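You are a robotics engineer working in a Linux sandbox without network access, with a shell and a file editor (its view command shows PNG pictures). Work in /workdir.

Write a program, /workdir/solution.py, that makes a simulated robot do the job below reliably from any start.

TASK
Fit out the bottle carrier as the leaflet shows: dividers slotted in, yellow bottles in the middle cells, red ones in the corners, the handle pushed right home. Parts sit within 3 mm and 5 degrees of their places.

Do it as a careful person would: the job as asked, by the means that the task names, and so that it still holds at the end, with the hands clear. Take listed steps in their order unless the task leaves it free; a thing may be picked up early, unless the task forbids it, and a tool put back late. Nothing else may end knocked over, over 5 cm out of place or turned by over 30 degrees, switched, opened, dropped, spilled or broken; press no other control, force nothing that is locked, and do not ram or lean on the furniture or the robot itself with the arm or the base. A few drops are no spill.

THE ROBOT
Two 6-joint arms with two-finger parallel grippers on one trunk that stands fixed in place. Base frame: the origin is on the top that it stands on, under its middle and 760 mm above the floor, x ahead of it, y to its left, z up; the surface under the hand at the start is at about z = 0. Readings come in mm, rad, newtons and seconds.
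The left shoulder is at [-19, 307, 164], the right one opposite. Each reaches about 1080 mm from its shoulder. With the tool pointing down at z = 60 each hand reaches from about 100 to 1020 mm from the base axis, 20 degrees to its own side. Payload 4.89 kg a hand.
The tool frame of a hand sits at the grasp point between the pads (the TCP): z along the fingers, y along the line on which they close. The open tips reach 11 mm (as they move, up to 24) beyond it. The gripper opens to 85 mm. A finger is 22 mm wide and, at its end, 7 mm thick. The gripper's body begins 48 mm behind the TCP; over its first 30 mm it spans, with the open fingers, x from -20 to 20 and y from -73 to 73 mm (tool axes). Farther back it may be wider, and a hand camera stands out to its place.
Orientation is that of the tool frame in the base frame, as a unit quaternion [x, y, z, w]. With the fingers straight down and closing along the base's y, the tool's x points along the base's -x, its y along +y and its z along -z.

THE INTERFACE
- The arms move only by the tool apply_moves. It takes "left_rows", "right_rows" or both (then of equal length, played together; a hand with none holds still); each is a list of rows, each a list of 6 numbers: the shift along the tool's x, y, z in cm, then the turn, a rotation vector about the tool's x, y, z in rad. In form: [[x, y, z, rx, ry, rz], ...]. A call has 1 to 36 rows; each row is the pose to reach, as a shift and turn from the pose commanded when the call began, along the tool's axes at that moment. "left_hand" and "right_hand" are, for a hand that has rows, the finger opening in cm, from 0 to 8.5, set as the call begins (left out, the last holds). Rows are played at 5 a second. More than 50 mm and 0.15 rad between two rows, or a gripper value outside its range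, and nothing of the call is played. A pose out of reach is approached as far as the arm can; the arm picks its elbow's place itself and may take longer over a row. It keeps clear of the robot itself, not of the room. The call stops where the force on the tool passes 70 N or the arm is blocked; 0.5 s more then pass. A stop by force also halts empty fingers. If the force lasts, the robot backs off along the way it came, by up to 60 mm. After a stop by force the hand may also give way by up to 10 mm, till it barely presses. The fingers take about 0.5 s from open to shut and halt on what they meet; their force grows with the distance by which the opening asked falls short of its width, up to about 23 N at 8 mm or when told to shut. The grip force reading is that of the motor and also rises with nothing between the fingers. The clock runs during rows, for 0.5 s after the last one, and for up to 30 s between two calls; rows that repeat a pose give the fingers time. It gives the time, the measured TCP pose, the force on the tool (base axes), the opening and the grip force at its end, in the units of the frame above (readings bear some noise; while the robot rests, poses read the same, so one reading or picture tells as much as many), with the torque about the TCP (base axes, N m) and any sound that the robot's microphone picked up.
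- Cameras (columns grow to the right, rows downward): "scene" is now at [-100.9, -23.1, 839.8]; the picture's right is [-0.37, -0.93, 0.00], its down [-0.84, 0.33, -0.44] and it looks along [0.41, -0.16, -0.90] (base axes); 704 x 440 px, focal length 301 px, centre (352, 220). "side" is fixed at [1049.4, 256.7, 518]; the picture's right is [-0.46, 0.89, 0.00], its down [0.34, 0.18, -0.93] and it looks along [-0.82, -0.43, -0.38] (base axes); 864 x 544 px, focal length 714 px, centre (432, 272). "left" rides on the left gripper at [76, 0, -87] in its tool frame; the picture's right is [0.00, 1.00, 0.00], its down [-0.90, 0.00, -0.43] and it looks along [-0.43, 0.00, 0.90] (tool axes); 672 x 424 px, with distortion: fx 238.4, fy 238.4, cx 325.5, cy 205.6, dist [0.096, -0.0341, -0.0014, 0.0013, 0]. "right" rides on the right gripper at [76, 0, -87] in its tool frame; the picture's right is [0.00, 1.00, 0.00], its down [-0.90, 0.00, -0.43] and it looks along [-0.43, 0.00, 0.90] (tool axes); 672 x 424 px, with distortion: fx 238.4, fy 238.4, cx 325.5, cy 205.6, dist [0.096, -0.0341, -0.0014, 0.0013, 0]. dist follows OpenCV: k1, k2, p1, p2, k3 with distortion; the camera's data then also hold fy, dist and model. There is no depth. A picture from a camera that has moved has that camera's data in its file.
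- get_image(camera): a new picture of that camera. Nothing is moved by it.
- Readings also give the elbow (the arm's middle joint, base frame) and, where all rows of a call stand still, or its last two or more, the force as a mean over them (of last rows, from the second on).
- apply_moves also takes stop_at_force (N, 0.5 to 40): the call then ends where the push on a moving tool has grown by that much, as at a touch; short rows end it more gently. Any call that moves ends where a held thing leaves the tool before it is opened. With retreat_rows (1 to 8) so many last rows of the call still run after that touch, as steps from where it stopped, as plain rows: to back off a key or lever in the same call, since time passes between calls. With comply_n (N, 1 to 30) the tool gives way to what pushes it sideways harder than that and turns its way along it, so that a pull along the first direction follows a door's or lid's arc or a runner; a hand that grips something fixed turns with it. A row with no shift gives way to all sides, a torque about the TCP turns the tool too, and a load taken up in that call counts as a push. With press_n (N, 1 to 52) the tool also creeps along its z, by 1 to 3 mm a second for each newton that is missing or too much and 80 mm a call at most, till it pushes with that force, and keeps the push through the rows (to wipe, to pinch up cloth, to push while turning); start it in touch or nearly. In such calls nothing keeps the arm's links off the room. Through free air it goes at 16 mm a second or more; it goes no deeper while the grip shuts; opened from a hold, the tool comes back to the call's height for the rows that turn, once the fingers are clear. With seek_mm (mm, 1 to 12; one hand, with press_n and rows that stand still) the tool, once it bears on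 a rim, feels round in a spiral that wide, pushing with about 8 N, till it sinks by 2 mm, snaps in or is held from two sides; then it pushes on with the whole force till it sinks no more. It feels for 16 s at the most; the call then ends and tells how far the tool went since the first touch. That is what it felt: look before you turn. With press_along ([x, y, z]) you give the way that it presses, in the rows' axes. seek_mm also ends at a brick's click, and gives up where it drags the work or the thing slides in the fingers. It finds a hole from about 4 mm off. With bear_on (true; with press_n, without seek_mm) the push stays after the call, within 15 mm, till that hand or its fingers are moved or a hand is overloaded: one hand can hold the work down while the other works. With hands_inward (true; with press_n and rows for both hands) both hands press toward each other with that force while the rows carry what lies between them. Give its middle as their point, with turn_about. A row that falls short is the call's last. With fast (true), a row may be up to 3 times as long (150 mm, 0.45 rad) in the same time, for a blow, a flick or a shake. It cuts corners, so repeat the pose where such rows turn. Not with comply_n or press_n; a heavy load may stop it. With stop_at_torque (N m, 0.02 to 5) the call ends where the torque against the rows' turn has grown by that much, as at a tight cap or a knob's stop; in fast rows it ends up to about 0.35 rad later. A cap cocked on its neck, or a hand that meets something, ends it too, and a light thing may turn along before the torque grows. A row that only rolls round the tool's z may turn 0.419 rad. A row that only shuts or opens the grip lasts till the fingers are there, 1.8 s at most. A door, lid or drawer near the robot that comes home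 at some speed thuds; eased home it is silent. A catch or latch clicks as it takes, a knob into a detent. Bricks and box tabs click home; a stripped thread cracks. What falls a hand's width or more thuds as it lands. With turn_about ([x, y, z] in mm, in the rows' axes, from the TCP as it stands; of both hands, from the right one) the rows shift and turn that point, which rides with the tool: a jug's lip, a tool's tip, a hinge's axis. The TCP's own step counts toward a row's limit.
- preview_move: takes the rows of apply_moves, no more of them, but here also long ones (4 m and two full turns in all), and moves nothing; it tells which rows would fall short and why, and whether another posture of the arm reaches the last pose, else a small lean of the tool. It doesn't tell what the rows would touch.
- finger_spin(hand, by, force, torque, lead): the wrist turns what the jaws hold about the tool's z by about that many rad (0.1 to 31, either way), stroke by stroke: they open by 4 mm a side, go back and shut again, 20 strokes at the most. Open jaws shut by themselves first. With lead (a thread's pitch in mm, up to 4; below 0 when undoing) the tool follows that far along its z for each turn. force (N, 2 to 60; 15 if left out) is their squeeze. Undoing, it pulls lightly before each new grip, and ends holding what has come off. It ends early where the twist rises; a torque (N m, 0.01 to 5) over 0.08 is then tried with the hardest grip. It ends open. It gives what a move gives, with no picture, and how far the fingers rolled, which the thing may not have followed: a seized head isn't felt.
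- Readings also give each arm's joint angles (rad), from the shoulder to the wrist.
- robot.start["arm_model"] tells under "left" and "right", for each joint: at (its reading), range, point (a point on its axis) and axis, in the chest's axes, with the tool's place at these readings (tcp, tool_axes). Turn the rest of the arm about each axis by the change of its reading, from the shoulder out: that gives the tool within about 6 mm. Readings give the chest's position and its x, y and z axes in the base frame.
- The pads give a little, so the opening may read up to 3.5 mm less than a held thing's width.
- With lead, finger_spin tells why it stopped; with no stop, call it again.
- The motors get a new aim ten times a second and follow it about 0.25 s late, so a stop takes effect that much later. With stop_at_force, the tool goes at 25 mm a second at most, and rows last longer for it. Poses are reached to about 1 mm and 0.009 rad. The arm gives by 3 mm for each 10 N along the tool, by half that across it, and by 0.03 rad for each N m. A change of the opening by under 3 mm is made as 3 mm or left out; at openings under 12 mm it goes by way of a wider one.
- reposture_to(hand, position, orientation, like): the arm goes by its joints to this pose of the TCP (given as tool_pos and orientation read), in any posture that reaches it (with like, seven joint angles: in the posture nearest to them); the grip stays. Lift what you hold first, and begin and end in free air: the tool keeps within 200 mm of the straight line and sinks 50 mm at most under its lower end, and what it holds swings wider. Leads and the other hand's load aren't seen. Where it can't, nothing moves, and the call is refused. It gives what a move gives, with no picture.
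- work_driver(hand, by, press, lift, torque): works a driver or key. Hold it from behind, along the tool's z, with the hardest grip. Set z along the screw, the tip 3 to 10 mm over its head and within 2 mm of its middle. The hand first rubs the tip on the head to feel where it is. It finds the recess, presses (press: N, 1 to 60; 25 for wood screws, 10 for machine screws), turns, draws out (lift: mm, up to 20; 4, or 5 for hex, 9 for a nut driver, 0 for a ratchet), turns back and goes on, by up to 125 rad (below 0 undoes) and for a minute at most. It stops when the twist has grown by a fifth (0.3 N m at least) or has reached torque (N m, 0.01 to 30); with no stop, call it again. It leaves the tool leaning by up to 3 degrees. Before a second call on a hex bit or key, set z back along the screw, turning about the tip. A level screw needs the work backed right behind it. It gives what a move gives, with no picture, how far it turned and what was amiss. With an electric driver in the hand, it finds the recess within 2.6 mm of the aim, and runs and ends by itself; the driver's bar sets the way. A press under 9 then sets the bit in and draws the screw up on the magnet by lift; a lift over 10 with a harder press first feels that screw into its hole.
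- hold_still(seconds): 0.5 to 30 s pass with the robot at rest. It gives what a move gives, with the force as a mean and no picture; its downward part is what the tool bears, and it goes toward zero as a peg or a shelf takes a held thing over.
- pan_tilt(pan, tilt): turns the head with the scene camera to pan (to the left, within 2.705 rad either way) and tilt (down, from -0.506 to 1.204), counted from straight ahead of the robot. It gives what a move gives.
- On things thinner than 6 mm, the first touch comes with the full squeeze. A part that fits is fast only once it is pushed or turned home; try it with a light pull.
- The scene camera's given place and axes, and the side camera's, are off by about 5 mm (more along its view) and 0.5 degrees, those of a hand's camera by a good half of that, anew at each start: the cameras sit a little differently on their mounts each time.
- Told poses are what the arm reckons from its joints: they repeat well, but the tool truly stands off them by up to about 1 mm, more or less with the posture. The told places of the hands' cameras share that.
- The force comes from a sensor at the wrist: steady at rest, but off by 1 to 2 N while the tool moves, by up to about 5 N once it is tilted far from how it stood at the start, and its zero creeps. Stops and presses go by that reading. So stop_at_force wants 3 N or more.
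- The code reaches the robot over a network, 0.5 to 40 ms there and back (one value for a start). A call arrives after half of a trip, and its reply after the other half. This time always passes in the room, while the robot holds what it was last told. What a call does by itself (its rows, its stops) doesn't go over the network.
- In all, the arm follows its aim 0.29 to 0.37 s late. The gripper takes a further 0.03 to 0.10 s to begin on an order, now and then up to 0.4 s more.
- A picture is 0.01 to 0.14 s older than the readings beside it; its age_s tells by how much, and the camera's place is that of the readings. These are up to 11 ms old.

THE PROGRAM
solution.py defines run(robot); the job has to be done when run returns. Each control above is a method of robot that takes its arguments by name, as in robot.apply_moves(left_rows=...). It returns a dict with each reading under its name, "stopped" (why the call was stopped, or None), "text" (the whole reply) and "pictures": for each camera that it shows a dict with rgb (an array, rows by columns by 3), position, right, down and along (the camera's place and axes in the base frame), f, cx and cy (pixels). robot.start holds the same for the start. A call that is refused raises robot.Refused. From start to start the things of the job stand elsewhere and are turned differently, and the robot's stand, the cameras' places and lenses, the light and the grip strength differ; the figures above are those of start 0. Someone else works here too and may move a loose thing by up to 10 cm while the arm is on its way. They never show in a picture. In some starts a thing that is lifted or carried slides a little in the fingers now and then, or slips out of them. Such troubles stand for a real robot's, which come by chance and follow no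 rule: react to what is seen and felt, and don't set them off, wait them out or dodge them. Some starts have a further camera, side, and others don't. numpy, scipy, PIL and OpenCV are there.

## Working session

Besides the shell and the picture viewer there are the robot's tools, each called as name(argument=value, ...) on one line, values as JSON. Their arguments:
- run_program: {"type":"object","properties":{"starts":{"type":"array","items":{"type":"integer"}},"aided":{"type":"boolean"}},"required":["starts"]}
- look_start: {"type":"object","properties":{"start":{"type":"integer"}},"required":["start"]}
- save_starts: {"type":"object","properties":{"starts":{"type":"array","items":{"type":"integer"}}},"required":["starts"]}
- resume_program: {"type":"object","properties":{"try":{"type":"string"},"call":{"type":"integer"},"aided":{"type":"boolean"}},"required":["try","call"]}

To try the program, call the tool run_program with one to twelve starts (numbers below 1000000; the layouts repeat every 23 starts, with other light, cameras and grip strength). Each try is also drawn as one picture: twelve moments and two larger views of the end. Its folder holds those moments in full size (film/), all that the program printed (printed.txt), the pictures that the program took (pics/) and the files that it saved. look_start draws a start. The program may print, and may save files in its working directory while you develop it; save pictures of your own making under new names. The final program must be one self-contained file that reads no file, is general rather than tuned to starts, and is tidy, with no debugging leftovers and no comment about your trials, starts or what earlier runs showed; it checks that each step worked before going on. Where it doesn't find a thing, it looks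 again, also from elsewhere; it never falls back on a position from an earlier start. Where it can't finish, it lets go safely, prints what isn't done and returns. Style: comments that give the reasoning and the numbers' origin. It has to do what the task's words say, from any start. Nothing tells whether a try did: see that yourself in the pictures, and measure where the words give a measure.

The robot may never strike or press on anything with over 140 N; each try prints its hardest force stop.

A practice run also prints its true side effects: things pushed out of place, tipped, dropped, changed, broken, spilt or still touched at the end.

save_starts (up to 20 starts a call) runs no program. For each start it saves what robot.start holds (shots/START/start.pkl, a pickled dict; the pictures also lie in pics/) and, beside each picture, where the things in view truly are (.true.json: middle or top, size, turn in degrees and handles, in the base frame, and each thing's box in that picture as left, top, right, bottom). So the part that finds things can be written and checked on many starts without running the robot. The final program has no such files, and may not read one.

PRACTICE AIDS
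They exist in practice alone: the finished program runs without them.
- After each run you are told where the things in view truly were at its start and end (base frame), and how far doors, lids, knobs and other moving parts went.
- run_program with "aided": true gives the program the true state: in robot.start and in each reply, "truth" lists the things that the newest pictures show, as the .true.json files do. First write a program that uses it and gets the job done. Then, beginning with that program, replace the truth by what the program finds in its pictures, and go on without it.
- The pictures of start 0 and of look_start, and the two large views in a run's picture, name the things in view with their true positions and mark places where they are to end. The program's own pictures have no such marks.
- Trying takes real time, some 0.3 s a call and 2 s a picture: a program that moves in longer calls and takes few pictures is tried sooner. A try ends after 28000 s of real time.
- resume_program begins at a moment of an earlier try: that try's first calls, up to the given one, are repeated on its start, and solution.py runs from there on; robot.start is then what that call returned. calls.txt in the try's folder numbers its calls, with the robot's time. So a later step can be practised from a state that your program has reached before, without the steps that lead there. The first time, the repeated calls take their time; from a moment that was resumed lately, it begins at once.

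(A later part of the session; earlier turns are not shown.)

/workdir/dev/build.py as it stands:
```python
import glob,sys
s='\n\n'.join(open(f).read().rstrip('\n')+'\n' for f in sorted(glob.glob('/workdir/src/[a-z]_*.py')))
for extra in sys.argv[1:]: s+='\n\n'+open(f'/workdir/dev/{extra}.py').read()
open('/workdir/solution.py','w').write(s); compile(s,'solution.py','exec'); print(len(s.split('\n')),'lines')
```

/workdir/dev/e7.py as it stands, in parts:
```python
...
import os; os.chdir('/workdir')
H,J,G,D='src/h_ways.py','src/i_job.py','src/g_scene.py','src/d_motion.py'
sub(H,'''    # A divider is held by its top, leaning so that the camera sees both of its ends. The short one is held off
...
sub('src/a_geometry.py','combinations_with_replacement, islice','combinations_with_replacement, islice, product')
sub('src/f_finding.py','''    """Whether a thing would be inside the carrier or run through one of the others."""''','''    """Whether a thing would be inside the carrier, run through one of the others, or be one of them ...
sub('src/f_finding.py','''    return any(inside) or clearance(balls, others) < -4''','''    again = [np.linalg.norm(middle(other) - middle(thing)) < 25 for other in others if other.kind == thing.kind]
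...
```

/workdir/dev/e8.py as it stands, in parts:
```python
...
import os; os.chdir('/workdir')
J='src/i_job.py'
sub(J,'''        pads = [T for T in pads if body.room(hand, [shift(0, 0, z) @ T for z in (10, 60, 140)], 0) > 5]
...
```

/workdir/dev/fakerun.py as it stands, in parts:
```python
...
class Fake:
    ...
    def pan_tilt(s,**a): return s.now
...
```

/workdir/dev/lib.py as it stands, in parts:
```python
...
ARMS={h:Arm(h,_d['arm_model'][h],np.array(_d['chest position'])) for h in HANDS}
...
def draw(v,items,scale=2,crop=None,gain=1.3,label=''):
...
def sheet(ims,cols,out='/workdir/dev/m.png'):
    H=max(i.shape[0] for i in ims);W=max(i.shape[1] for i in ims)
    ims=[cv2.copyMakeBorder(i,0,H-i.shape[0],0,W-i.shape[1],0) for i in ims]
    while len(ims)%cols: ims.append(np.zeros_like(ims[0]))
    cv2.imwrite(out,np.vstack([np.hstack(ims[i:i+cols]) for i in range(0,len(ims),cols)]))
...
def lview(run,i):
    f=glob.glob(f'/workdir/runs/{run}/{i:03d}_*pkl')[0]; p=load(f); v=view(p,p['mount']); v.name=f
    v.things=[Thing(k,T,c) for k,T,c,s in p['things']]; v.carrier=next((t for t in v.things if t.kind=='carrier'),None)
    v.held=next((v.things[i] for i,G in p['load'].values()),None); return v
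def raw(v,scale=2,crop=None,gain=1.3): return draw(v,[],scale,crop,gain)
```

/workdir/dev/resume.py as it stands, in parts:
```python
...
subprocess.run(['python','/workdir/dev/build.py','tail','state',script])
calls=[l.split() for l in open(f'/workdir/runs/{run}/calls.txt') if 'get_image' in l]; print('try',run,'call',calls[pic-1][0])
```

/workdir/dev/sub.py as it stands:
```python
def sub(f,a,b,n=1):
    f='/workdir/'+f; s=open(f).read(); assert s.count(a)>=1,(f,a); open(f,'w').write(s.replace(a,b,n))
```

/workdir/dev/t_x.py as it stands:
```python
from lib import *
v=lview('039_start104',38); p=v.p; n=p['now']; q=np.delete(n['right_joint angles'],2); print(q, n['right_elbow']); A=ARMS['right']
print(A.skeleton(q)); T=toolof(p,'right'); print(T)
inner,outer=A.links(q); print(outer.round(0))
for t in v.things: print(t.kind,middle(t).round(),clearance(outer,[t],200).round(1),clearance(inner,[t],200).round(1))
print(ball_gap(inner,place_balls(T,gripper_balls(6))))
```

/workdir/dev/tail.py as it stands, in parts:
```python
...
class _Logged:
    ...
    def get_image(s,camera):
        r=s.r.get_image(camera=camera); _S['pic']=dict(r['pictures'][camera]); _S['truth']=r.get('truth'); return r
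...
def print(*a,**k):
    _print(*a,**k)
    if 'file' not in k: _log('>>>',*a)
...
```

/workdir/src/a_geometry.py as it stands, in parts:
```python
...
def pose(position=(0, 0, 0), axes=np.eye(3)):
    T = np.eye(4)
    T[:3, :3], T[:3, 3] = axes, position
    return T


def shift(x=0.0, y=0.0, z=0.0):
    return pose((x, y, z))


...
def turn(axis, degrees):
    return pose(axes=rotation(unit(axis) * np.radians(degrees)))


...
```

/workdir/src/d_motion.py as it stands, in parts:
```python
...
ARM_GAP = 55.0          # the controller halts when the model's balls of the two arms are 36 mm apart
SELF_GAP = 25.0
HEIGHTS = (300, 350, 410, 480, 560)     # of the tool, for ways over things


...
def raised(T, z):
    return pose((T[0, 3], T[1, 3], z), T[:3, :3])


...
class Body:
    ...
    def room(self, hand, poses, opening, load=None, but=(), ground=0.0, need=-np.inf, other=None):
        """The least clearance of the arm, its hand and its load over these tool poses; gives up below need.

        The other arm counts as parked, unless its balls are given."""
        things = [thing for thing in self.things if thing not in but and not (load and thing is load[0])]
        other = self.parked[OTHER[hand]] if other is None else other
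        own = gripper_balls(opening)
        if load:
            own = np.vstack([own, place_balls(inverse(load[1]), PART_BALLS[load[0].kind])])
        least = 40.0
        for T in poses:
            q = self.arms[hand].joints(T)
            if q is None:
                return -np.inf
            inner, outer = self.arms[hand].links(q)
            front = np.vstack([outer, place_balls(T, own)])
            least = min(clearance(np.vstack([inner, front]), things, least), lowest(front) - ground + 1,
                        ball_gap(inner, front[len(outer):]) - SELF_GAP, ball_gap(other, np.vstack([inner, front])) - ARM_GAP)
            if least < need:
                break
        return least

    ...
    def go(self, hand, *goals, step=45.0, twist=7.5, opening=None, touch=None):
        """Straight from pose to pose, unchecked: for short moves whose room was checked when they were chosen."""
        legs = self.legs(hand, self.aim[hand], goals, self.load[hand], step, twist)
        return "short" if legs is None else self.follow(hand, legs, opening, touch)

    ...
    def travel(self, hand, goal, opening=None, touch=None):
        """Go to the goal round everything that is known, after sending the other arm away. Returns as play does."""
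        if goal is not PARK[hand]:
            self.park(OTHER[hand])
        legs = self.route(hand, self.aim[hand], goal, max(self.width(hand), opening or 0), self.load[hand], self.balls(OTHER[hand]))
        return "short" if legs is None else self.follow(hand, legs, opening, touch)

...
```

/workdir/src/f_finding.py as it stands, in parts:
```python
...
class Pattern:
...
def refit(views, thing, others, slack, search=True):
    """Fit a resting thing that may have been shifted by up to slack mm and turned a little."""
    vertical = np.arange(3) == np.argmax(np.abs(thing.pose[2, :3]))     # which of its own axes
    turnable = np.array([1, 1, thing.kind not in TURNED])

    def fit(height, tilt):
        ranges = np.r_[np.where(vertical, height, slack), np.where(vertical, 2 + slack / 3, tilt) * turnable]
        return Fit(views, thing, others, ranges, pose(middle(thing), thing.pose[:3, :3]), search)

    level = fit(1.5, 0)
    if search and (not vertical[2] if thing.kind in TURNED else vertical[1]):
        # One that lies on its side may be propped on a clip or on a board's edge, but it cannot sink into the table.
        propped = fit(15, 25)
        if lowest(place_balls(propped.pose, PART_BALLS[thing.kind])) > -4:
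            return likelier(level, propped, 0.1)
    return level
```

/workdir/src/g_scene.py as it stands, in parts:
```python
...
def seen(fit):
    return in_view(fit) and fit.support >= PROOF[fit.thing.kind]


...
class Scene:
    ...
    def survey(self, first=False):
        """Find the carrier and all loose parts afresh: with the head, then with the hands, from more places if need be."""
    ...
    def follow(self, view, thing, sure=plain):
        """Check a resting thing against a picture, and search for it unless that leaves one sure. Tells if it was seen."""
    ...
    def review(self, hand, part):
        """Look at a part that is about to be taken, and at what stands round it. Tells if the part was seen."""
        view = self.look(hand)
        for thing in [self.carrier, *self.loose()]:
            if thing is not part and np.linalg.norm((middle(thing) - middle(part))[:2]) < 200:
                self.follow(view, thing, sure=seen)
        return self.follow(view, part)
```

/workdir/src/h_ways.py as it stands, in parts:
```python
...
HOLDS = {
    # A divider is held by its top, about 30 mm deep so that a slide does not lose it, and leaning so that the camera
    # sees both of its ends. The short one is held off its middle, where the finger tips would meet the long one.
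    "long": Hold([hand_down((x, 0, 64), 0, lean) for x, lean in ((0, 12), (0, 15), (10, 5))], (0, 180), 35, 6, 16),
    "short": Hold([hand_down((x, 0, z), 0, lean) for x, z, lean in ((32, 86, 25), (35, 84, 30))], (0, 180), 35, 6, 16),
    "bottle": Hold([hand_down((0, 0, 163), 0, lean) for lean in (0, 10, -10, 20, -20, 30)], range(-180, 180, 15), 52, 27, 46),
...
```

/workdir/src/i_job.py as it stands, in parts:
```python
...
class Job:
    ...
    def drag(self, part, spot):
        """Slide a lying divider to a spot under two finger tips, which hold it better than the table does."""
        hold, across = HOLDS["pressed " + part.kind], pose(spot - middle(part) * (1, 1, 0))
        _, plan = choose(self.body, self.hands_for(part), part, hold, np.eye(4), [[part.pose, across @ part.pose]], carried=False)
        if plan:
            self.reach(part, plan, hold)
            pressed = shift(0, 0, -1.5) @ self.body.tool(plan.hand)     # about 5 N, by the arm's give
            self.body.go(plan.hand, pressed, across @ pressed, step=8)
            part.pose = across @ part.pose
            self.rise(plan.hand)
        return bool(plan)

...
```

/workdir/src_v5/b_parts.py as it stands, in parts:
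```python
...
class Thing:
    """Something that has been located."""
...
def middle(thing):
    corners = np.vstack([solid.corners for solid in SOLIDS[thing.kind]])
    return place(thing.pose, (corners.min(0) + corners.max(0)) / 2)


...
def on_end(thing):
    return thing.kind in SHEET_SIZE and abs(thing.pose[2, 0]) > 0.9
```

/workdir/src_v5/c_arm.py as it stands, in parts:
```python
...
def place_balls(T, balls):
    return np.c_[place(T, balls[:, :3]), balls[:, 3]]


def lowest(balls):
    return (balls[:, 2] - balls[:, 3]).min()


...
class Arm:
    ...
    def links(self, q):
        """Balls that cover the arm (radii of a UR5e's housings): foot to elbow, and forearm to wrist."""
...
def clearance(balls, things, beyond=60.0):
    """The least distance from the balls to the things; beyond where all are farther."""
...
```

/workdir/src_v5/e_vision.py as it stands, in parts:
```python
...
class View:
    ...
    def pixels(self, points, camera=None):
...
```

```bash
cd /workdir/dev; sed -i 's/clearance(outer,\[t\],200).round(1),clearance(inner,\[t\],200).round(1)/round(clearance(outer,[t],200.)),round(clearance(inner,[t],200.))/' t_x.py; python t_x.py | tail -14; cat > x_look.py <<'E'
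def trial(job):
    b=job.body; h='right'
    b.now=b.robot.pan_tilt(pan=-0.75,tilt=1.0)
    for k in range(4):
        for c in ('scene','side'):
            try: b.robot.get_image(camera=c)
            except Exception as e: print(c,e)
        r=b.go(h,shift(0,0,-3)@b.aim[h]); print(r,b.now['text'][-300:],b.now['right_joint angles'],b.now['right_tool_pos'])
        if r: break
    for c in ('scene','side'):
            try: b.robot.get_image(camera=c)
            except Exception as e: print(c,e)
E
python resume.py 039_start104 38 x_look
```

```text
 [ 435. -269.  239.   43.]]
fixtures [200.   0. 650.] 79 141
carrier [224. -16. 110.] 133 127
long [224. -16.  45.] 200 176
short [224. -49.  54.] 200 182
short [390. -15.  71.] 188 200
bottle [ 221. -198.   96.] 67 98
bottle [ 222. -375.   96.] 59 76
bottle [ 222. -287.   96.] 41 83
bottle [ 317. -287.   96.] 29 172
bottle [ 317. -199.   96.] 35 188
bottle [ 316. -375.   96.] 38 167
handle [162. 253.  36.] 200 200
253.1192657275697
2009 lines
try 039_start104 call 113
```

```bash
cd /workdir/dev; grep get_image ../runs/039_start104/calls.txt | sed -n '18,22p;56,60p'; sed -i 's/calls\[pic-1\]\[0\]/calls[pic-1+len(calls)-len(glob.glob(f"\/workdir\/runs\/{run}\/[0-9]*.pkl"))][0]/' resume.py; python resume.py 039_start104 38 x_look
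```

```text
51 138.1 s get_image
53 144.0 s get_image
63 177.1 s get_image
65 178.2 s get_image
67 182.0 s get_image
174 478.5 s get_image
180 506.8 s get_image
182 510.0 s get_image
188 524.6 s get_image
192 534.3 s get_image
2009 lines
try 039_start104 call 182
```

resume_program(try="039_start104", call=182, aided=true)

```text
start 104: the program ran to its end; ended at 489 s after 6 calls; force stops 1, the hardest at 70 N; side effects: none; picture: runs/040_start104/film.png
truly, at the start (base frame, mm): long divider middle [390.0, 248.0, 52.0], turned -92.0 degrees; short divider middle [267.0, 262.0, 60.0], turned -2.0 degrees; short divider middle [264.0, 172.0, 60.0], turned -2.0 degrees; carrier handle middle [163.0, 254.0, 31.0], turned 178.0 degrees; small red bottle middle [317.0, -287.0, 97.0], turned -107.0 degrees; small yellow bottle middle [317.0, -375.0, 97.0], turned -90.0 degrees; small red bottle middle [317.0, -199.0, 97.0], turned -73.0 degrees; small red bottle middle [223.0, -375.0, 97.0], turned -107.0 degrees; small yellow bottle middle [223.0, -199.0, 97.0], turned -90.0 degrees; small red bottle middle [223.0, -287.0, 97.0], turned -73.0 degrees; bottle carrier leaflet middle [546.0, -378.0, 133.0], turned -92.0 degrees; glass middle [606.0, 222.0, 45.0], turned 173.0 degrees; water carafe middle [610.0, 328.0, 105.0], turned 180.0 degrees; bottle board middle [270.0, -287.0, 7.0], turned -90.0 degrees; divider board middle [285.0, 252.0, 19.0], turned -92.0 degrees; bottle carrier middle [225.0, -17.0, 110.0], turned -90.0 degrees
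truly, at the end (base frame, mm): long divider middle [225.0, -17.0, 46.0], turned -90.0 degrees; short divider middle [357.0, 125.0, 23.0], turned 4.0 degrees; short divider middle [404.0, -83.0, 3.0], turned -21.0 degrees; carrier handle middle [163.0, 254.0, 31.0], turned 178.0 degrees; small red bottle middle [317.0, -287.0, 97.0], turned -107.0 degrees; small yellow bottle middle [317.0, -375.0, 97.0], turned -90.0 degrees; small red bottle middle [317.0, -199.0, 97.0], turned -73.0 degrees; small red bottle middle [223.0, -375.0, 97.0], turned -107.0 degrees; small yellow bottle middle [223.0, -199.0, 97.0], turned -90.0 degrees; small red bottle middle [223.0, -287.0, 97.0], turned -73.0 degrees; bottle carrier middle [225.0, -17.0, 110.0], turned -90.0 degrees; glass middle [606.0, 222.0, 45.0], turned 173.0 degrees; bottle board middle [270.0, -287.0, 7.0], turned -90.0 degrees; divider board middle [284.0, 251.0, 19.0], turned -92.0 degrees; water carafe middle [610.0, 328.0, 105.0], turned 180.0 degrees; bottle carrier leaflet middle [564.0, -439.0, 133.0], turned -100.0 degrees
short 224.9, -393.0, 555.1]
right joints allow a turn about the tool's z of: [5.236, -0.698]
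chest position: [-0.0, 0.0, 164.1]
chest axes: [[1.0, 0.0, 0.0], [0.0, 1.0, 0.0], [0.0, 0.0, 1.0]]
head pan, tilt: [-0.75, 1.0]
hardest press of base, trunk or arm so far: 76 N
stops so far: 2, the hardest at 70 N [0.119, 0.405, 0.0, 1.785, 1.18, 0.595, -2.29] [441.9, -37.9, 170.2]
```

```bash
cd /workdir/dev; ls ../shots/{12,35,104,127,150}/pics | grep -c side; for n in 12 35 104 127 150; do echo $n $(ls ../shots/$n/pics/*.png | xargs -n1 basename); done; cat > t_x2.py <<'E'
from lib import *
A=ARMS['right']; q=np.array([0.119, 0.405, 1.785, 1.18, 0.595, -2.29]); inner,outer=A.links(q); print(outer[-12:].round()); print(clearance(outer,[Thing('fixtures',np.eye(4))],200.))
E
python t_x2.py; grep -v "^ *$" ../runs/040_start104/printed.txt | cut -c1-250 | head -40; cat ../runs/040_start104/log.txt | cut -c1-400
```

```text
15
12 000_left.png 000_right.png 000_scene.png 000_side.png
35 000_left.png 000_right.png 000_scene.png 000_side.png
104 000_left.png 000_right.png 000_scene.png 000_side.png
127 000_left.png 000_right.png 000_scene.png 000_side.png
150 000_left.png 000_right.png 000_scene.png 000_side.png
[[ 542. -355.  327.   42.]
 [ 545. -377.  327.   43.]
 [ 541. -347.  327.   43.]
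 [ 538. -318.  327.   43.]
 [ 534. -288.  327.   43.]
 [ 531. -259.  327.   43.]
 [ 527. -229.  327.   43.]
 [ 519. -230.  340.   43.]
 [ 535. -228.  315.   43.]
 [ 550. -226.  291.   43.]
 [ 565. -225.  267.   43.]
 [ 580. -223.  242.   43.]]
-50.44616113291613
short 224.9, -393.0, 555.1]
right joints allow a turn about the tool's z of: [5.236, -0.698]
chest position: [-0.0, 0.0, 164.1]
chest axes: [[1.0, 0.0, 0.0], [0.0, 1.0, 0.0], [0.0, 0.0, 1.0]]
head pan, tilt: [-0.75, 1.0]
hardest press of base, trunk or arm so far: 76 N
stops so far: 2, the hardest at 70 N [0.119, 0.405, 0.0, 1.785, 1.18, 0.595, -2.29] [441.9, -37.9, 170.2]
  r t488.6 n4 f p[441.9, -37.9, 170.2] F[-1.0, -4.2, -2.7] M[0.59, 0.2, -0.37] w0.0 trial<_run hardest press of base, trunk or arm so far: 76 N stops so far: 2, the hardest at 70 N
>>> short 224.9, -393.0, 555.1]
right joints allow a turn about the tool's z of: [5.236, -0.698]
chest position: [-0.0, 0.0, 164.1]
chest axes: [[1.0, 0.0, 0.0], [0.0, 1.0, 0.0], [0.0, 0.0, 1.0]]
head pan, tilt: [-0.75, 1.0]
hardest press of base, trunk or arm so far: 76 N
stops so far: 2, the hardest at 70 N [0.119, 0.405, 0.0, 1.785, 1.18, 0.595, -2.29] [441.9, -37.9, 170.2]
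```

```bash
cd /workdir/dev; cat > x_fore.py <<'E'
def _run(robot):
    job=Job(robot); b=job.body; job.scene.survey(first=True); h='right'
    T=np.array([[0.09,-0.99,-0.15,399.2],[-0.53,-0.17,0.83,-68.5],[-0.84,0,-0.54,135],[0,0,0,1]])
    T[:3,:3]=Rotation.from_matrix(T[:3,:3]).as_matrix()
    print(b.travel(h,T,6)); b.now=b.robot.pan_tilt(pan=-0.75,tilt=1.0)
    for z in (120,110,106,103,100,97,94):
        r=b.go(h,raised(T,z),step=3); print(z,r,b.now['stopped'],b.now['right_joint angles'],b.now['right_tool_pos'],b.now['right_elbow'])
        if r: break
    for c in ('scene','side'): b.robot.get_image(camera=c)
E
python build.py tail x_fore
```

```text
1993 lines
```

run_program(starts=[104], aided=true)

```text
start 104: the program ran to its end; ended at 92 s after 39 calls; force stops 0; side effects: none; picture: runs/041_start104/film.png
truly, at the start (base frame, mm): long divider middle [390.0, 248.0, 52.0], turned -92.0 degrees; short divider middle [267.0, 262.0, 60.0], turned -2.0 degrees; short divider middle [264.0, 172.0, 60.0], turned -2.0 degrees; carrier handle middle [163.0, 254.0, 31.0], turned 178.0 degrees; small red bottle middle [317.0, -287.0, 97.0], turned -107.0 degrees; small yellow bottle middle [317.0, -375.0, 97.0], turned -90.0 degrees; small red bottle middle [317.0, -199.0, 97.0], turned -73.0 degrees; small red bottle middle [223.0, -375.0, 97.0], turned -107.0 degrees; small yellow bottle middle [223.0, -199.0, 97.0], turned -90.0 degrees; small red bottle middle [223.0, -287.0, 97.0], turned -73.0 degrees; bottle carrier leaflet middle [546.0, -378.0, 133.0], turned -92.0 degrees; glass middle [606.0, 222.0, 45.0], turned 173.0 degrees; water carafe middle [610.0, 328.0, 105.0], turned 180.0 degrees; bottle board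 middle [270.0, -287.0, 7.0], turned -90.0 degrees; divider board middle [285.0, 252.0, 19.0], turned -92.0 degrees; bottle carrier middle [225.0, -17.0, 110.0], turned -90.0 degrees
truly, at the end (base frame, mm): long divider middle [390.0, 248.0, 52.0], turned -92.0 degrees; short divider middle [267.0, 262.0, 60.0], turned -2.0 degrees; short divider middle [264.0, 172.0, 60.0], turned -2.0 degrees; carrier handle middle [163.0, 254.0, 31.0], turned 178.0 degrees; small red bottle middle [317.0, -287.0, 97.0], turned -107.0 degrees; small yellow bottle middle [317.0, -375.0, 97.0], turned -90.0 degrees; small red bottle middle [317.0, -199.0, 97.0], turned -73.0 degrees; small red bottle middle [223.0, -375.0, 97.0], turned -107.0 degrees; small yellow bottle middle [223.0, -199.0, 97.0], turned -90.0 degrees; small red bottle middle [223.0, -287.0, 97.0], turned -73.0 degrees; bottle carrier middle [225.0, -17.0, 110.0], turned -90.0 degrees; bottle board middle [270.0, -287.0, 7.0], turned -90.0 degrees; bottle carrier leaflet middle [546.0, -378.0, 133.0], turned -92.0 degrees; divider board middle [285.0, 252.0, 19.0], turned -92.0 degrees; glass middle [606.0, 222.0, 45.0], turned 173.0 degrees; water carafe middle [610.0, 328.0, 105.0], turned 180.0 degrees
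None
120 None None [0.047, 0.12, 0.0, 2.388, 2.313, 0.581, -1.803] [399.3, -67.4, 120.2] [111.0, -411.1, 586.0]
110 None None [0.045, 0.148, 0.0, 2.398, 2.347, 0.581, -1.806] [399.0, -68.0, 109.9] [122.1, -410.0, 584.1]
106 None None [0.045, 0.157, 0.0, 2.402, 2.36, 0.581, -1.806] [398.9, -68.1, 106.6] [125.9, -410.1, 584.0]
103 None None [0.045, 0.166, 0.0, 2.403, 2.372, 0.581, -1.806] [398.9, -68.2, 103.6] [130.1, -410.1, 583.0]
100 None None [0.044, 0.176, 0.0, 2.405, 2.379, 0.581, -1.81] [399.7, -68.7, 100.4] [134.1, -409.9, 581.9]
97 None None [0.045, 0.187, 0.0, 2.409, 2.396, 0.581, -1.806] [399.0, -68.4, 97.1] [137.9, -409.1, 582.0]
94 None None [0.045, 0.195, 0.0, 2.41, 2.407, 0.581, -1.806] [399.2, -68.5, 94.0] [141.9, -409.0, 581.0]
```

```bash
cd /workdir/dev; cat > t_x.py <<'E'
from lib import *
ims=[]
for i in (23,36,56,62):
    v=lview('039_start104',i); t=[t for t in v.things if on_end(t)][0]
    c=v.pixels(middle(t)[None])[0]; crop=(max(0,c[0]-80),max(0,c[1]-110),c[0]+80,c[1]+110)
    ims+=[raw(v,2.4,crop),draw(v,[(t,[o for o in v.things if o is not t])],2.4,crop)]
sheet(ims,4)
E
python t_x.py
```

```text
(no output)
```

View /workdir/dev/m.png

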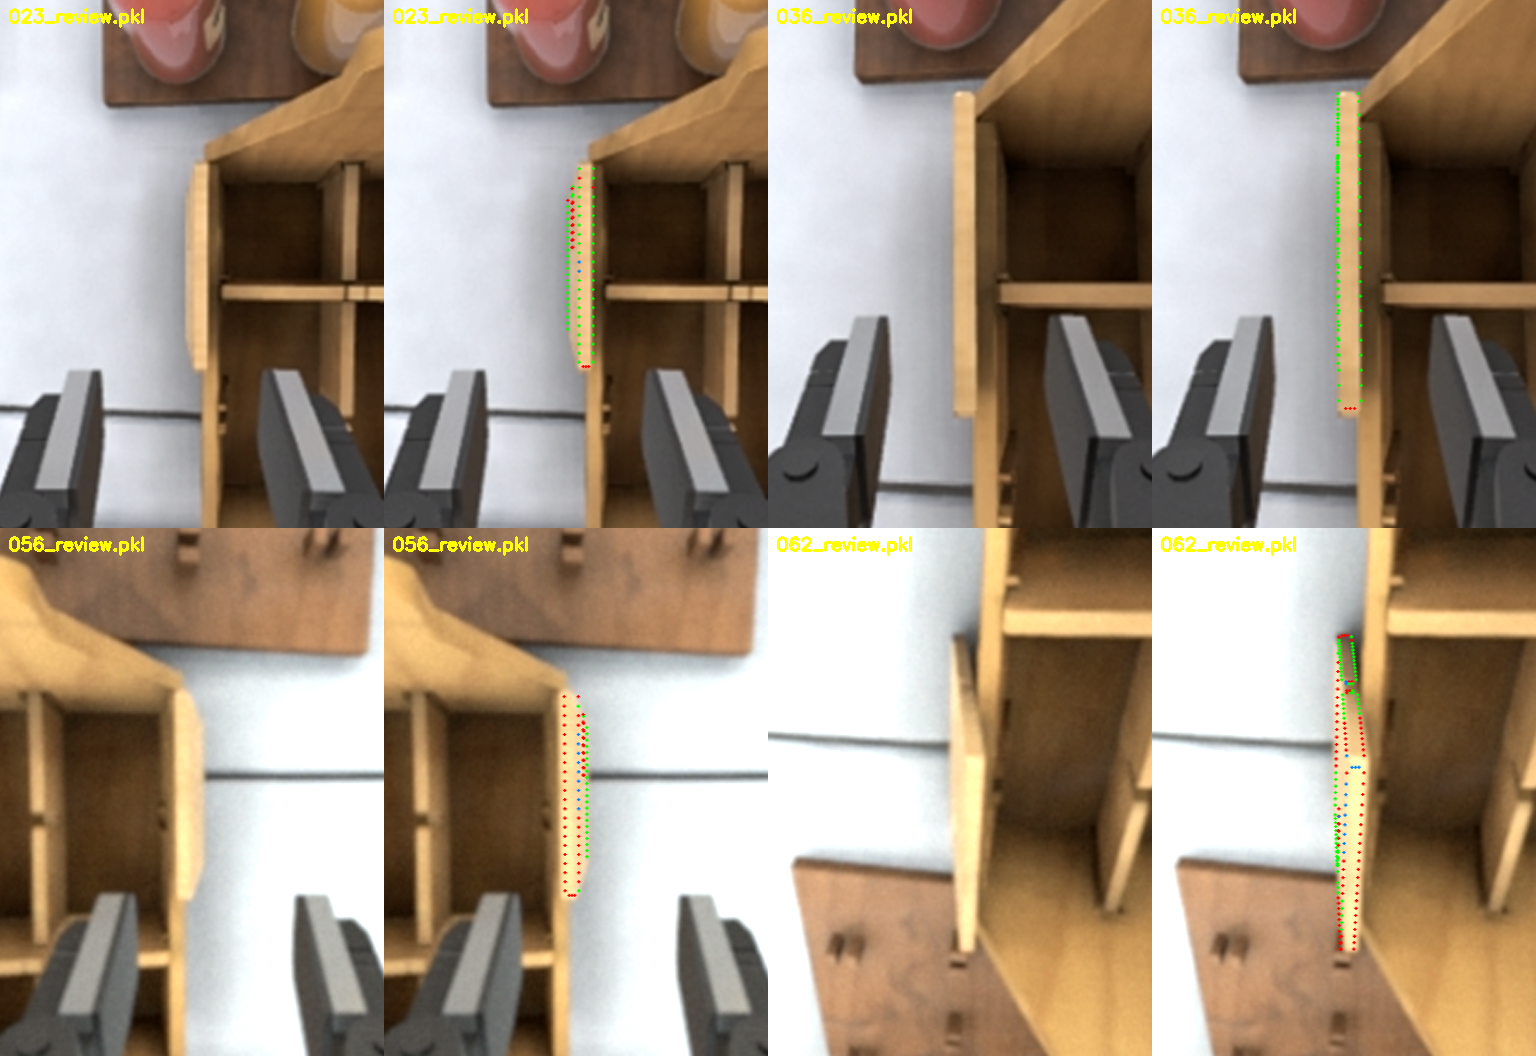

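```bash
cd /workdir/dev; python - <<'E'
from sub import sub
sub('src/d_motion.py','''            front = np.vstack([outer, place_balls(T, own)])
            least = min(clearance(np.vstack([inner, front]), things, least), lowest(front) - ground + 1,
''','''            front = np.vstack([outer, place_balls(T, own)])
            least = clearance(outer, things, least + LINK_GAP) - LINK_GAP
            least = min(clearance(np.vstack([inner, front]), things, least), lowest(front) - ground + 1,
''')
sub('src/d_motion.py','''SELF_GAP = 25.0
''','''SELF_GAP = 25.0
LINK_GAP = 15.0         # forearm and wrist keep this much more from things than the hand, as no sensor tells their touch
''')
sub('src/f_finding.py','''    level = fit(1.5, 0)
''','''    level = fit(1.5, 3 * on_end(thing))     # a divider on its end leans
''')
E
cat > t_x.py <<'E'
from lib import *
for i in (23,29,35,36,56,62,68,74,85,91,97):
    v=lview('039_start104',i); t=[t for t in v.things if on_end(t)][0]
    tr=[x for x in v.p['truth'] if x['name']=='short divider' and x['centre'][0]>290][0]
    a=refit([v],t,v.things,1.5,search=False); b=refit([v],t,v.things,8)
    print(i,*[(round(f.support,2),f.count,f.numbers,middle(Thing('short',f.pose))-tr['centre']) for f in (a,b)])
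E
python t_x.py
```

```text
23 (0.64, 87, array([-0.02,  0.16,  0.16, -0.16,  0.58,  0.67]), array([-0.26,  0.15,  0.31])) (0.72, 87, array([ 0.01,  3.21, -1.83,  0.2 , -0.23, -1.75]), array([-3.26, -1.86, -0.15]))
29 (0.52, 59, array([-0.02,  0.03, -0.13, -0.  ,  0.66,  0.87]), array([-0.13, -0.13,  0.33])) (0.43, 153, array([-0.01,  6.34, -0.41,  0.34,  0.23,  1.04]), array([-6.37, -0.45, -0.56]))
35 (0.67, 87, array([-0.02,  0.17,  0.16, -0.1 ,  0.61,  0.7 ]), array([-0.27,  0.15,  0.31])) (0.87, 87, array([-0.  ,  2.54,  1.15,  0.08,  0.14,  2.81]), array([-2.62,  1.14, -0.04]))
36 (0.77, 108, array([-0.01, -0.01,  0.1 ,  0.08,  0.38,  0.12]), array([0.42, 0.2 , 0.37])) (0.87, 110, array([ 0.  ,  8.29, -0.48,  0.14, -0.02,  2.21]), array([-7.79, -0.45, -0.8 ]))
56 (0.46, 87, array([ 0.07,  0.72,  0.13,  0.1 , -0.5 ,  1.36]), array([-0.53,  0.77,  0.28])) (0.56, 87, array([ 0.02,  4.09, -0.  ,  0.26, -0.01,  3.77]), array([-3.86,  0.9 , -0.24]))
62 (0.61, 180, array([-0.01,  0.37,  0.11,  0.16,  0.66,  1.19]), array([-0.17,  0.79,  0.25])) (0.6, 180, array([-0.02,  0.23,  1.92,  0.29, -0.94,  1.13]), array([-0.03, -1.02,  0.26]))
68 (0.49, 88, array([ 0.04,  0.43,  0.12,  0.18, -0.48,  1.37]), array([-0.24,  0.78,  0.29])) (0.51, 92, array([ 0.  ,  3.78,  3.35,  0.35, -0.41,  3.79]), array([-3.55, -2.45, -0.21]))
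74 (0.62, 173, array([0.02, 0.16, 0.02, 0.13, 0.13, 1.22]), array([0.03, 0.89, 0.3 ])) (0.61, 175, array([ 0.02,  0.21, -0.34,  0.11,  0.11,  1.2 ]), array([-0.01,  1.24,  0.3 ]))
85 (0.48, 87, array([ 0.08,  0.76,  0.13,  0.14, -0.5 ,  1.35]), array([-0.57,  0.77,  0.28])) (0.61, 87, array([ 0.02,  4.15,  0.14,  0.32, -0.02,  3.71]), array([-3.92,  0.76, -0.25]))
91 (0.63, 180, array([-0.  ,  0.31,  0.1 ,  0.18,  0.58,  1.22]), array([-0.12,  0.8 ,  0.26])) (0.62, 180, array([0.02, 0.36, 0.09, 0.22, 0.6 , 1.19]), array([-0.17,  0.81,  0.28]))
97 (0.47, 87, array([ 0.06,  0.59,  0.16,  0.16, -0.66,  1.29]), array([-0.4 ,  0.74,  0.29])) (0.59, 92, array([ 0.02,  3.99,  2.67,  0.45, -0.34,  3.89]), array([-3.76, -1.77, -0.23]))
```

```bash
cd /workdir/dev; python - <<'E'
from sub import sub
sub('src/f_finding.py','''    level = fit(1.5, 3 * on_end(thing))     # a divider on its end leans
''','''    level = fit(1.5, 0)
''')
sub('src/g_scene.py','''        """Look at a part that is about to be taken, and at what stands round it. Tells if the part was seen."""
''','''        """Look at a part that is about to be taken, and at what stands round it. Tells if the part is there.

        A divider on its end merges with the wall on which it leans, so that is left for the fingers to tell."""
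''')
sub('src/g_scene.py','if thing is not part and np.linalg.norm','if thing is not part and not on_end(thing) and np.linalg.norm')
sub('src/g_scene.py','        return self.follow(view, part)','        return on_end(part) or self.follow(view, part)')
E
(python t_fall.py 1 30 > f1.txt 2>&1 &) ; python t_fall.py 2 30 > f2.txt 2>&1; sleep 10; cat f1.txt f2.txt | grep -c ok;  cat f1.txt f2.txt | cut -c1-90
```

```text
58
8 long 346 101 288 l-inf lR0/0 lR4/37 lR10/46 lR12/12 ok cpu 3 t 153
3 long 375 29 96 lL2/37 lR10/46 lL12/12 ok cpu 3 t 145
3 short 380 -46 174 s-inf sL4/0 sL2/37 sR2/23 sL9/30 ok cpu 4 t 167
0 short 413 -20 26 sR2/30 sL11/34 sR9/30 ok cpu 3 t 144
3 long 410 27 262 lL4/37 lL11/46 lR12/12 ok cpu 3 t 124
0 long 387 -49 68 lR5/45 lL11/46 lR12/12 ok cpu 3 t 139
3 short 431 -63 170 sL1/30 sL10/23 sR9/30 ok cpu 4 t 160
8 short 401 83 166 sL2/37 sR2/23 sL9/30 ok cpu 4 t 137
8 long 386 22 91 lL5/45 lR10/46 lR12/12 ok cpu 2 t 131
0 long 405 72 254 lL5/45 lL11/46 lR12/12 ok cpu 2 t 124
3 short 382 -21 181 s-inf sR6/0 sL4/45 sR2/23 sL9/30 ok cpu 4 t 174
3 long 422 -19 261 lR4/45 lR10/46 lL12/12 ok cpu 2 t 127
12 long 436 -43 294 lR5/45 lR10/46 lR12/12 ok cpu 2 t 133
8 short 395 -66 198 sR2/30 sR2/23 sL9/30 ok cpu 4 t 151
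8 long 427 49 286 lL5/45 lL11/46 lR12/12 ok cpu 2 t 121
12 short 421 -59 194 sR1/30 sR2/23 sL9/30 ok cpu 4 t 136
8 short 374 -69 175 sR2/30 sR2/23 sL9/30 ok cpu 4 t 156
8 short 400 -2 151 sR1/30 sR2/23 sL9/30 ok cpu 4 t 153
12 short 425 44 13 s-inf sL6/0 sL-0/30 sL10/23 sR9/30 ok cpu 3 t 167
8 short 407 -47 0 sL2/45 sL10/23 sR9/30 ok cpu 3 t 145
8 long 364 34 101 l-inf lR3/0 lR5/45 lL11/46 lR12/12 ok cpu 3 t 161
3 long 414 37 264 lL4/37 lL11/46 lR12/12 ok cpu 3 t 124
3 short 415 25 6 sL4/45 sL10/23 sR9/30 ok cpu 3 t 144
0 short 437 43 18 s-inf sL6/0 sL2/37 sL10/23 sR9/30 ok cpu 3 t 166
12 short 374 99 193 sL3/37 sR2/23 sL9/30 ok cpu 4 t 145
0 long 370 45 269 l-inf lL6/0 lL5/45 lL11/46 lR12/12 ok cpu 2 t 144
8 short 430 -67 -19 s-inf sR6/0 sL0/30 sL10/23 sR9/30 ok cpu 3 t 166
8 short 423 39 164 sL4/45 sR2/23 sL9/30 ok cpu 4 t 138
12 short 414 -65 205 sR2/30 sR2/23 sL9/30 ok cpu 4 t 136
8 short 411 38 187 sL2/30 sR2/23 sL9/30 ok cpu 4 t 138
3 short 420 -53 36 sR2/30 sL11/34 sR9/30 ok cpu 4 t 179
3 short 392 -43 173 s-inf sR6/0 sL1/37 sR2/23 sL9/30 ok cpu 5 t 174
12 short 400 104 -12 sL2/30 sL10/23 sR9/30 ok cpu 3 t 144
8 short 368 22 187 sL3/37 sR2/23 sL9/30 ok cpu 4 t 143
3 short 432 15 147 s-inf sL5/0 s-inf there is no room to stand it up cpu 1 t 24
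0 short 401 3 177 s-inf sL6/0 sL4/45 sR2/23 sL9/30 ok cpu 5 t 166
3 long 378 91 306 lL4/37 lL11/46 lR12/12 ok cpu 3 t 126
0 short 406 -9 175 s-inf sR6/0 sL3/37 sR2/23 sL9/30 ok cpu 4 t 173
0 short 429 80 182 sL4/45 sR2/23 sL9/30 ok cpu 4 t 138
3 short 414 3 165 s-inf sL5/0 s-inf there is no room to stand it up cpu 1 t 24
0 short 396 -50 178 s-inf sR6/0 sL4/45 sR2/23 sL9/30 ok cpu 4 t 175
3 short 380 18 204 sL2/37 sR2/23 sL9/30 ok cpu 4 t 139
12 long 413 33 100 lL5/45 lR10/46 lR12/12 ok cpu 2 t 138
12 long 355 54 97 l-inf lR3/0 lR5/45 lL11/46 lR12/12 ok cpu 2 t 162
0 short 432 71 -2 sL3/37 sL10/23 sR9/30 ok cpu 3 t 130
8 short 421 -50 203 s-inf sR5/0 sR2/30 sR2/23 sL9/30 ok cpu 4 t 174
3 short 388 -69 -9 s-inf sL4/0 sL4/45 sL10/23 sR9/30 ok cpu 3 t 166
3 short 430 103 193 s-inf sL6/0 sL3/37 sR2/23 sL9/30 ok cpu 4 t 165
0 short 415 -58 -21 s-inf sR6/0 sL2/30 sL10/23 sR9/30 ok cpu 4 t 181
8 long 429 86 108 lL5/45 lR10/46 lR12/12 ok cpu 2 t 134
0 long 398 -54 91 lR5/45 lL11/46 lR12/12 ok cpu 2 t 140
12 short 379 75 196 sL3/37 sR2/23 sL9/30 ok cpu 4 t 145
12 long 375 105 78 lL2/30 lL11/46 lR12/12 ok cpu 2 t 130
3 short 409 -35 191 s-inf sR5/0 sL3/37 sR2/23 sL9/30 ok cpu 5 t 172
8 short 400 -5 -28 sL1/37 sL10/23 sR9/30 ok cpu 3 t 129
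12 short 395 43 -6 sL2/30 sL10/23 sR9/30 ok cpu 3 t 145
8 short 436 58 -42 sL2/45 sR2/23 sL9/30 ok cpu 4 t 150
3 short 435 -42 187 s-inf sR4/0 sL3/45 sR2/23 sL9/30 ok cpu 5 t 170
3 short 431 63 182 sL3/45 sR2/23 sL9/30 ok cpu 4 t 138
3 short 382 -37 -17 s-inf sL4/0 sL3/37 sL10/23 sR9/30 ok cpu 3 t 155
```

```bash
cd /workdir/dev; python - <<'E'
from sub import sub
sub('src/i_job.py','''        """Slide a lying divider to a spot under two finger tips, which hold it better than the table does."""
        hold, across = HOLDS["pressed " + part.kind], pose(spot - middle(part) * (1, 1, 0))
''','''        """Slide a lying divider to a spot under two finger tips, which hold it better than the table does.

        It is turned a little, too, so that a further attempt has other grips to choose from."""
        hold, across = HOLDS["pressed " + part.kind], pose(spot) @ turn(Z, 20) @ pose(middle(part) * (-1, -1, 0))
''')
E
grep -n -B6 "slipped" ../runs/039_start104/log.txt | cut -c1-230 | sed 's/hardest press.*far: 1//'; grep -B5 "slipped" ../runs/038_start104/log.txt ../runs/038_start98/log.txt | grep -v " fit \|PIC" | cut -c1-250 | sed 's/M\[[^]]*\]//'
```

```text
51-      fit short s0.92 n54 [-0.3, -0.2, -0.1, -0.3] sd[0.13, 0.18, 0.39, 0.24] ERR[0.2, -0.2, -0.3] tilt 0/0.0 dyaw 0.3 fit
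52-      fit short s0.92 n54 [-0.3, -0.2, -0.1, -0.3] sd[0.13, 0.19, 0.38, 0.25] ERR[0.3, -0.1, -0.3] tilt 0/0.0 dyaw 0.3 fit
53-  r t218.6 n8 f8.0 p[412.1, -57.0, 83.6] F[1.6, -1.3, -1.9] M[0.25, 0.33, -0.04] w35.0 reach<take<_step 
54-  r t220.2 n4 f p[412.1, -57.1, 83.6] F[1.2, -1.5, -2.6] M[0.26, 0.35, -0.06] w6.1 grip<shut<take 
55-  r t222.7 n9 f p[412.0, -56.9, 147.7] F[1.7, -1.6, -2.7] M[0.28, 0.33, -0.08] w6.1 take<_step<trial 
56-  r t225.6 n7 f20.0 p[411.1, -56.9, 177.0] F[1.3, -1.7, -2.4] M[0.29, 0.33, -0.1] w0.0 travel<carry<arrive stopped in row 7 (right hand): the held thing left the tool; the commanded pose is now the measured one
57:>>> The short divider: it slipped from the fingers. Looking again.
--
391-      fit short s0.68 n101 [0.4, -1.0, -0.2, 0.5, -0.1, 0.0] sd[0.22, 0.35, 0.17, 0.87, 0.19, 0.7] ERR[-0.9, 0.5, 0.1] tilt 90/89.5 dyaw 0.6 fit
392-  l t575.1 n8 f8.0 p[467.0, -18.6, 29.0] F[0.1, 0.0, 1.0] M[-0.1, -0.01, 0.02] w60.4 reach<take<turn_over 
393-  l t576.6 n6 f5 p[467.3, -19.0, 24.2] F[0.1, 0.1, 1.4] M[-0.17, 0.04, 0.05] w60.8 reach<take<turn_over  stopped in row 5 (left hand): TOUCH
394-  l t578.3 n4 f p[467.2, -19.0, 25.6] F[-0.3, -0.2, 3.7] M[0.06, -0.09, -0.06] w54.0 grip<shut<take 
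395-  l t580.8 n9 f p[466.9, -18.8, 90.6] F[0.3, -0.7, -0.6] M[0.09, 0.04, 0.02] w54.0 take<turn_over<stand_up 
396-  l t583.1 n35 f20.0 p[466.9, -18.5, 131.1] F[0.2, 0.4, -0.4] M[-0.04, 0.04, 0.02] w0.0 travel<carry<set_down  stopped in row 4 (left hand): the held thing left t
397:>>> The short divider: it slipped from the fingers. Looking again.
../runs/038_start104/log.txt-  l t148.0 n8 f8.0 p[288.0, 171.0, 111.3] F[1.4, 1.0, 1.4]  w35.0 reach<take<_step 
../runs/038_start104/log.txt-  l t149.7 n4 f p[288.1, 171.0, 111.4] F[2.0, 1.4, 2.0]  w6.1 grip<shut<take 
../runs/038_start104/log.txt-  l t151.8 n7 f p[287.8, 171.2, 150.5] F[0.8, 0.9, -0.1]  w6.1 take<_step 
../runs/038_start104/log.txt-  l t166.6 n23 f20.0 p[401.8, -55.1, 171.1] F[1.1, 1.8, 0.3]  w0.0 travel<carry<arrive stopped in row 21 (left hand): the held thing left the tool; the commanded pose is now the measured one
../runs/038_start104/log.txt:>>> The short divider: it slipped from the fingers. Looking again.
--
../runs/038_start104/log.txt-  r t350.2 n8 f8.0 p[364.1, -116.5, 28.4] F[0.9, -1.5, -2.2]  w60.0 reach<take<turn_over 
../runs/038_start104/log.txt-  r t351.7 n6 f5 p[364.7, -117.2, 24.9] F[1.3, -1.9, -1.7]  w60.0 reach<take<turn_over stopped in row 5 (right hand): TOUCH
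../runs/038_start104/log.txt-  r t353.4 n4 f p[364.4, -116.8, 25.6] F[1.8, -2.6, 0.9]  w54.0 grip<shut<take 
../runs/038_start104/log.txt-  r t355.7 n8 f p[364.4, -117.4, 79.4] F[0.9, -1.2, -2.7]  w54.0 take<turn_over<stand_up 
../runs/038_start104/log.txt-  r t358.6 n23 f20.0 p[365.8, -109.5, 117.0] F[0.5, -0.6, -1.5]  w0.0 travel<carry<set_down stopped in row 8 (right hand): the held thing left the tool; the commanded pose is now the measured one
../runs/038_start104/log.txt:>>> The short divider: it slipped from the fingers. Looking again.
--
../runs/038_start104/log.txt-  l t544.8 n8 f8.0 p[393.8, 11.7, 96.9] F[0.2, 0.4, 0.9]  w35.0 reach<take<_step 
../runs/038_start104/log.txt-  l t546.6 n4 f p[393.9, 11.7, 97.0] F[0.2, 0.6, 1.5]  w6.1 grip<shut<take 
../runs/038_start104/log.txt-  l t548.6 n8 f p[393.7, 11.6, 151.0] F[0.8, 1.6, 0.2]  w0.0 take<_step stopped in row 8 (left hand): the held thing left the tool; the commanded pose is now the measured one
../runs/038_start104/log.txt:>>> The short divider: it slipped from the fingers. Looking again.
--
../runs/038_start98/log.txt-      discover fallen long 1 (0.55, 165, [273.1, -322.2, 3.1])
../runs/038_start98/log.txt-      discover fallen long 1 None
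../runs/038_start98/log.txt-  r t573.5 n8 f8.0 p[299.2, -217.3, 78.2] F[-0.7, -0.3, 0.7]  w34.8 reach<take<_step 
../runs/038_start98/log.txt-  r t575.2 n4 f p[299.5, -217.2, 78.2] F[-1.4, -0.3, 3.2]  w6.1 grip<shut<take 
../runs/038_start98/log.txt-  r t577.1 n8 f p[299.1, -217.3, 129.2] F[-0.8, 0.1, -0.6]  w0.0 take<_step stopped in row 8 (right hand): the held thing left the tool; the commanded pose is now the measured one
../runs/038_start98/log.txt:>>> The long divider: it slipped from the fingers. Looking again.
--
../runs/038_start98/log.txt-  l t702.0 n8 f8.0 p[280.5, 131.9, 111.5] F[-0.2, -1.5, 1.1]  w34.8 reach<take<_step 
../runs/038_start98/log.txt-  l t703.9 n4 f p[280.5, 131.8, 111.5] F[-0.4, -2.6, 1.4]  w6.1 grip<shut<take 
../runs/038_start98/log.txt-  l t706.0 n7 f p[280.3, 132.0, 151.4] F[-0.2, -1.6, -0.4]  w6.1 take<_step 
../runs/038_start98/log.txt-  l t720.4 n30 f20.0 p[429.8, -126.5, 150.6] F[0.2, -1.8, 0.7]  w0.0 travel<carry<arrive stopped in row 16 (left hand): the held thing left the tool; the commanded pose is now the measured one
../runs/038_start98/log.txt:>>> The short divider: it slipped from the fingers. Looking again.
```

```bash
cd /workdir/dev; (python fakerun.py $(seq 0 11) > f1.txt 2>&1 &) ; python fakerun.py $(seq 12 22) > f2.txt 2>&1; sleep 15; cat f1.txt f2.txt;  (python t_fall.py 3 20 > f1.txt 2>&1 &) ; python t_fall.py 2 20 > f2.txt 2>&1; sleep 10; cat f1.txt f2.txt | grep -c ok;  cat f1.txt f2.txt | grep inf | cut -c1-90
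```

```text
0 t 575 calls 155 cpu 15 lL11/12 sL9/30 sL9/30 bR11/20 bR12/0 bR12/0 bR12/0 bR10/20 bR10/10 hR3/8 hR12/0 The carrier is fitted out. | 
1 t 566 calls 155 cpu 13 lL10/12 sL9/30 sL9/30 bR11/10 bR12/0 bR12/0 bR12/0 bR9/20 bR11/10 hL6/8 hL12/0 The carrier is fitted out. | 
2 t 562 calls 154 cpu 14 lL10/12 sL9/30 sL9/30 bR11/20 bR12/0 bR12/0 bR12/0 bR9/20 bR10/20 hR3/8 hR12/0 The carrier is fitted out. | 
3 t 563 calls 154 cpu 13 lL10/12 sL9/30 sL9/30 bR10/20 bR12/0 bR12/0 bR12/0 bR9/20 bR10/20 hR3/8 hR12/0 The carrier is fitted out. | 
4 t 564 calls 154 cpu 17 lL10/5 sL9/30 sL9/30 bR10/30 bR11/10 bR12/0 bR12/0 bR9/20 bR10/20 hR6/0 hR12/0 The carrier is fitted out. | 
5 t 562 calls 154 cpu 14 lL10/12 sL9/30 sL9/30 bL5/30 bR11/0 bR10/20 bR12/0 bR12/0 bR9/20 bR10/20 hR3/8 hR12/0 The carrier is fitted out. | 
6 t 608 calls 166 cpu 17 lL10/12 sL9/30 sL9/30 bR10/20 bR12/0 bR12/0 bR11/20 bR11/10 bR0/37 bR12/0 hL3/13 hL12/0 The carrier is fitted out. | 
7 t 573 calls 154 cpu 16 lL11/12 sL9/30 sL9/30 bR11/20 bR12/0 bR12/0 bR12/0 bR9/20 bR10/20 hR6/0 hR12/0 The carrier is fitted out. | 
8 t 576 calls 156 cpu 12 lL10/5 sL9/30 sL9/30 bR12/0 bR12/0 bR12/0 bR12/0 bR12/0 bR8/30 hL6/13 hL12/0 The carrier is fitted out. | 
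9 t 567 calls 156 cpu 11 lL10/12 sL9/30 sL9/30 bR12/0 bR12/0 bR12/0 bR12/0 bR10/10 bR12/0 hL9/0 hL12/0 The carrier is fitted out. | 
10 t 567 calls 155 cpu 13 lL10/12 sL9/30 sL9/30 bR11/20 bR12/0 bR12/0 bR12/0 bR9/20 bR10/20 hL3/13 hL12/0 The carrier is fitted out. | 
11 t 559 calls 155 cpu 11 lL11/12 sL9/30 sL9/30 bR12/0 bR12/0 bR12/0 bR12/0 bR12/0 bR10/20 hL7/0 hL12/0 The carrier is fitted out. | 
12 t 577 calls 156 cpu 12 lL10/12 sL9/30 sL9/30 bR12/0 bR12/0 bR12/0 bR12/0 bR10/10 bR12/0 hL6/13 hL12/0 The carrier is fitted out. | 
13 t 572 calls 155 cpu 16 lL10/5 sL9/30 sL9/30 bR11/20 bR12/0 bR12/0 bR12/0 bR9/20 bR10/20 hR3/8 hR12/0 The carrier is fitted out. | 
14 t 574 calls 156 cpu 13 lL10/5 sL9/30 sL9/30 bR12/0 bR12/0 bR12/0 bR12/0 bR12/0 bR9/20 hL6/13 hL12/0 The carrier is fitted out. | 
15 t 606 calls 166 cpu 16 lL10/12 sL9/30 sL9/30 bR12/10 bR12/0 bR12/0 bR10/20 bR12/0 bR10/30 bL12/0 hL6/8 hL12/0 The carrier is fitted out. | 
16 t 556 calls 155 cpu 15 lL10/5 sL9/30 sL9/30 bR12/10 bR12/0 bR12/0 bR12/0 bR12/0 bR10/20 hL6/8 hL12/0 The carrier is fitted out. | 
17 t 575 calls 155 cpu 15 lL10/5 sL9/30 sL9/30 bR11/20 bR12/0 bR12/0 bR12/0 bR9/20 bR10/20 hR3/8 hR12/0 The carrier is fitted out. | 
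18 t 569 calls 156 cpu 14 lL10/12 sL9/30 sL9/30 bR12/0 bR12/0 bR12/0 bR12/0 bR9/20 bR12/0 hL6/0 hL12/0 The carrier is fitted out. | 
19 t 572 calls 156 cpu 12 lL10/12 sL9/30 sL9/30 bR12/0 bR12/0 bR12/0 bR12/0 bR12/0 bR10/20 hL6/13 hL12/0 The carrier is fitted out. | 
20 t 576 calls 155 cpu 15 lL10/12 sL9/30 sL9/30 bR10/20 bR12/0 bR12/0 bR12/0 bR9/20 bR10/20 hR3/8 hR12/0 The carrier is fitted out. | 
21 t 560 calls 153 cpu 13 lL10/12 sL9/30 sL9/30 bR10/20 bR12/0 bR12/0 bR12/0 bR9/20 bR10/20 hR6/0 hR12/0 The carrier is fitted out. | 
22 t 561 calls 154 cpu 15 lL10/5 sL9/30 sL9/30 bR11/20 bR12/0 bR12/0 bR12/0 bR9/20 bR10/20 hR6/0 hR12/0 The carrier is fitted out. | 
34
0 short 408 -3 161 s-inf sR6/0 sL4/45 sR2/23 sL9/30 ok cpu 4 t 173
3 long 341 83 274 l-inf lL1/0 lL5/45 lL11/46 lR12/12 ok cpu 3 t 145
0 long 417 -60 302 l-inf lR6/0 lL3/30 lL11/46 lR12/12 ok cpu 3 t 157
0 short 408 -32 187 s-inf sR5/0 s-inf there is no room to stand it up cpu 1 t 28
3 short 405 -4 151 s-inf sR6/0 s-inf there is no room to stand it up cpu 1 t 28
3 short 392 -43 173 s-inf sR6/0 sL3/37 sR2/23 sL9/30 ok cpu 4 t 175
3 short 432 15 147 s-inf sL5/0 s-inf there is no room to stand it up cpu 1 t 24
0 short 401 3 177 s-inf sL6/0 s-inf there is no room to stand it up cpu 1 t 25
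0 short 406 -9 175 s-inf sR6/0 sL1/37 sR2/23 sL9/30 ok cpu 4 t 174
3 short 414 3 165 s-inf sL5/0 sL3/45 sR2/23 sL9/30 ok cpu 4 t 164
0 short 396 -50 178 s-inf sR6/0 s-inf there is no room to stand it up cpu 1 t 29
12 long 355 54 97 l-inf lR3/0 lR4/30 lL11/46 lR12/12 ok cpu 3 t 161
8 short 421 -50 203 s-inf sR5/0 sR3/37 sR2/23 sL9/30 ok cpu 4 t 164
3 short 388 -69 -9 s-inf sL4/0 sL2/30 sL10/23 sR9/30 ok cpu 4 t 167
3 short 430 103 193 s-inf sL6/0 s-inf there is no room to stand it up cpu 1 t 24
0 short 415 -58 -21 s-inf sR6/0 sL4/45 sL10/23 sR9/30 ok cpu 3 t 177
```

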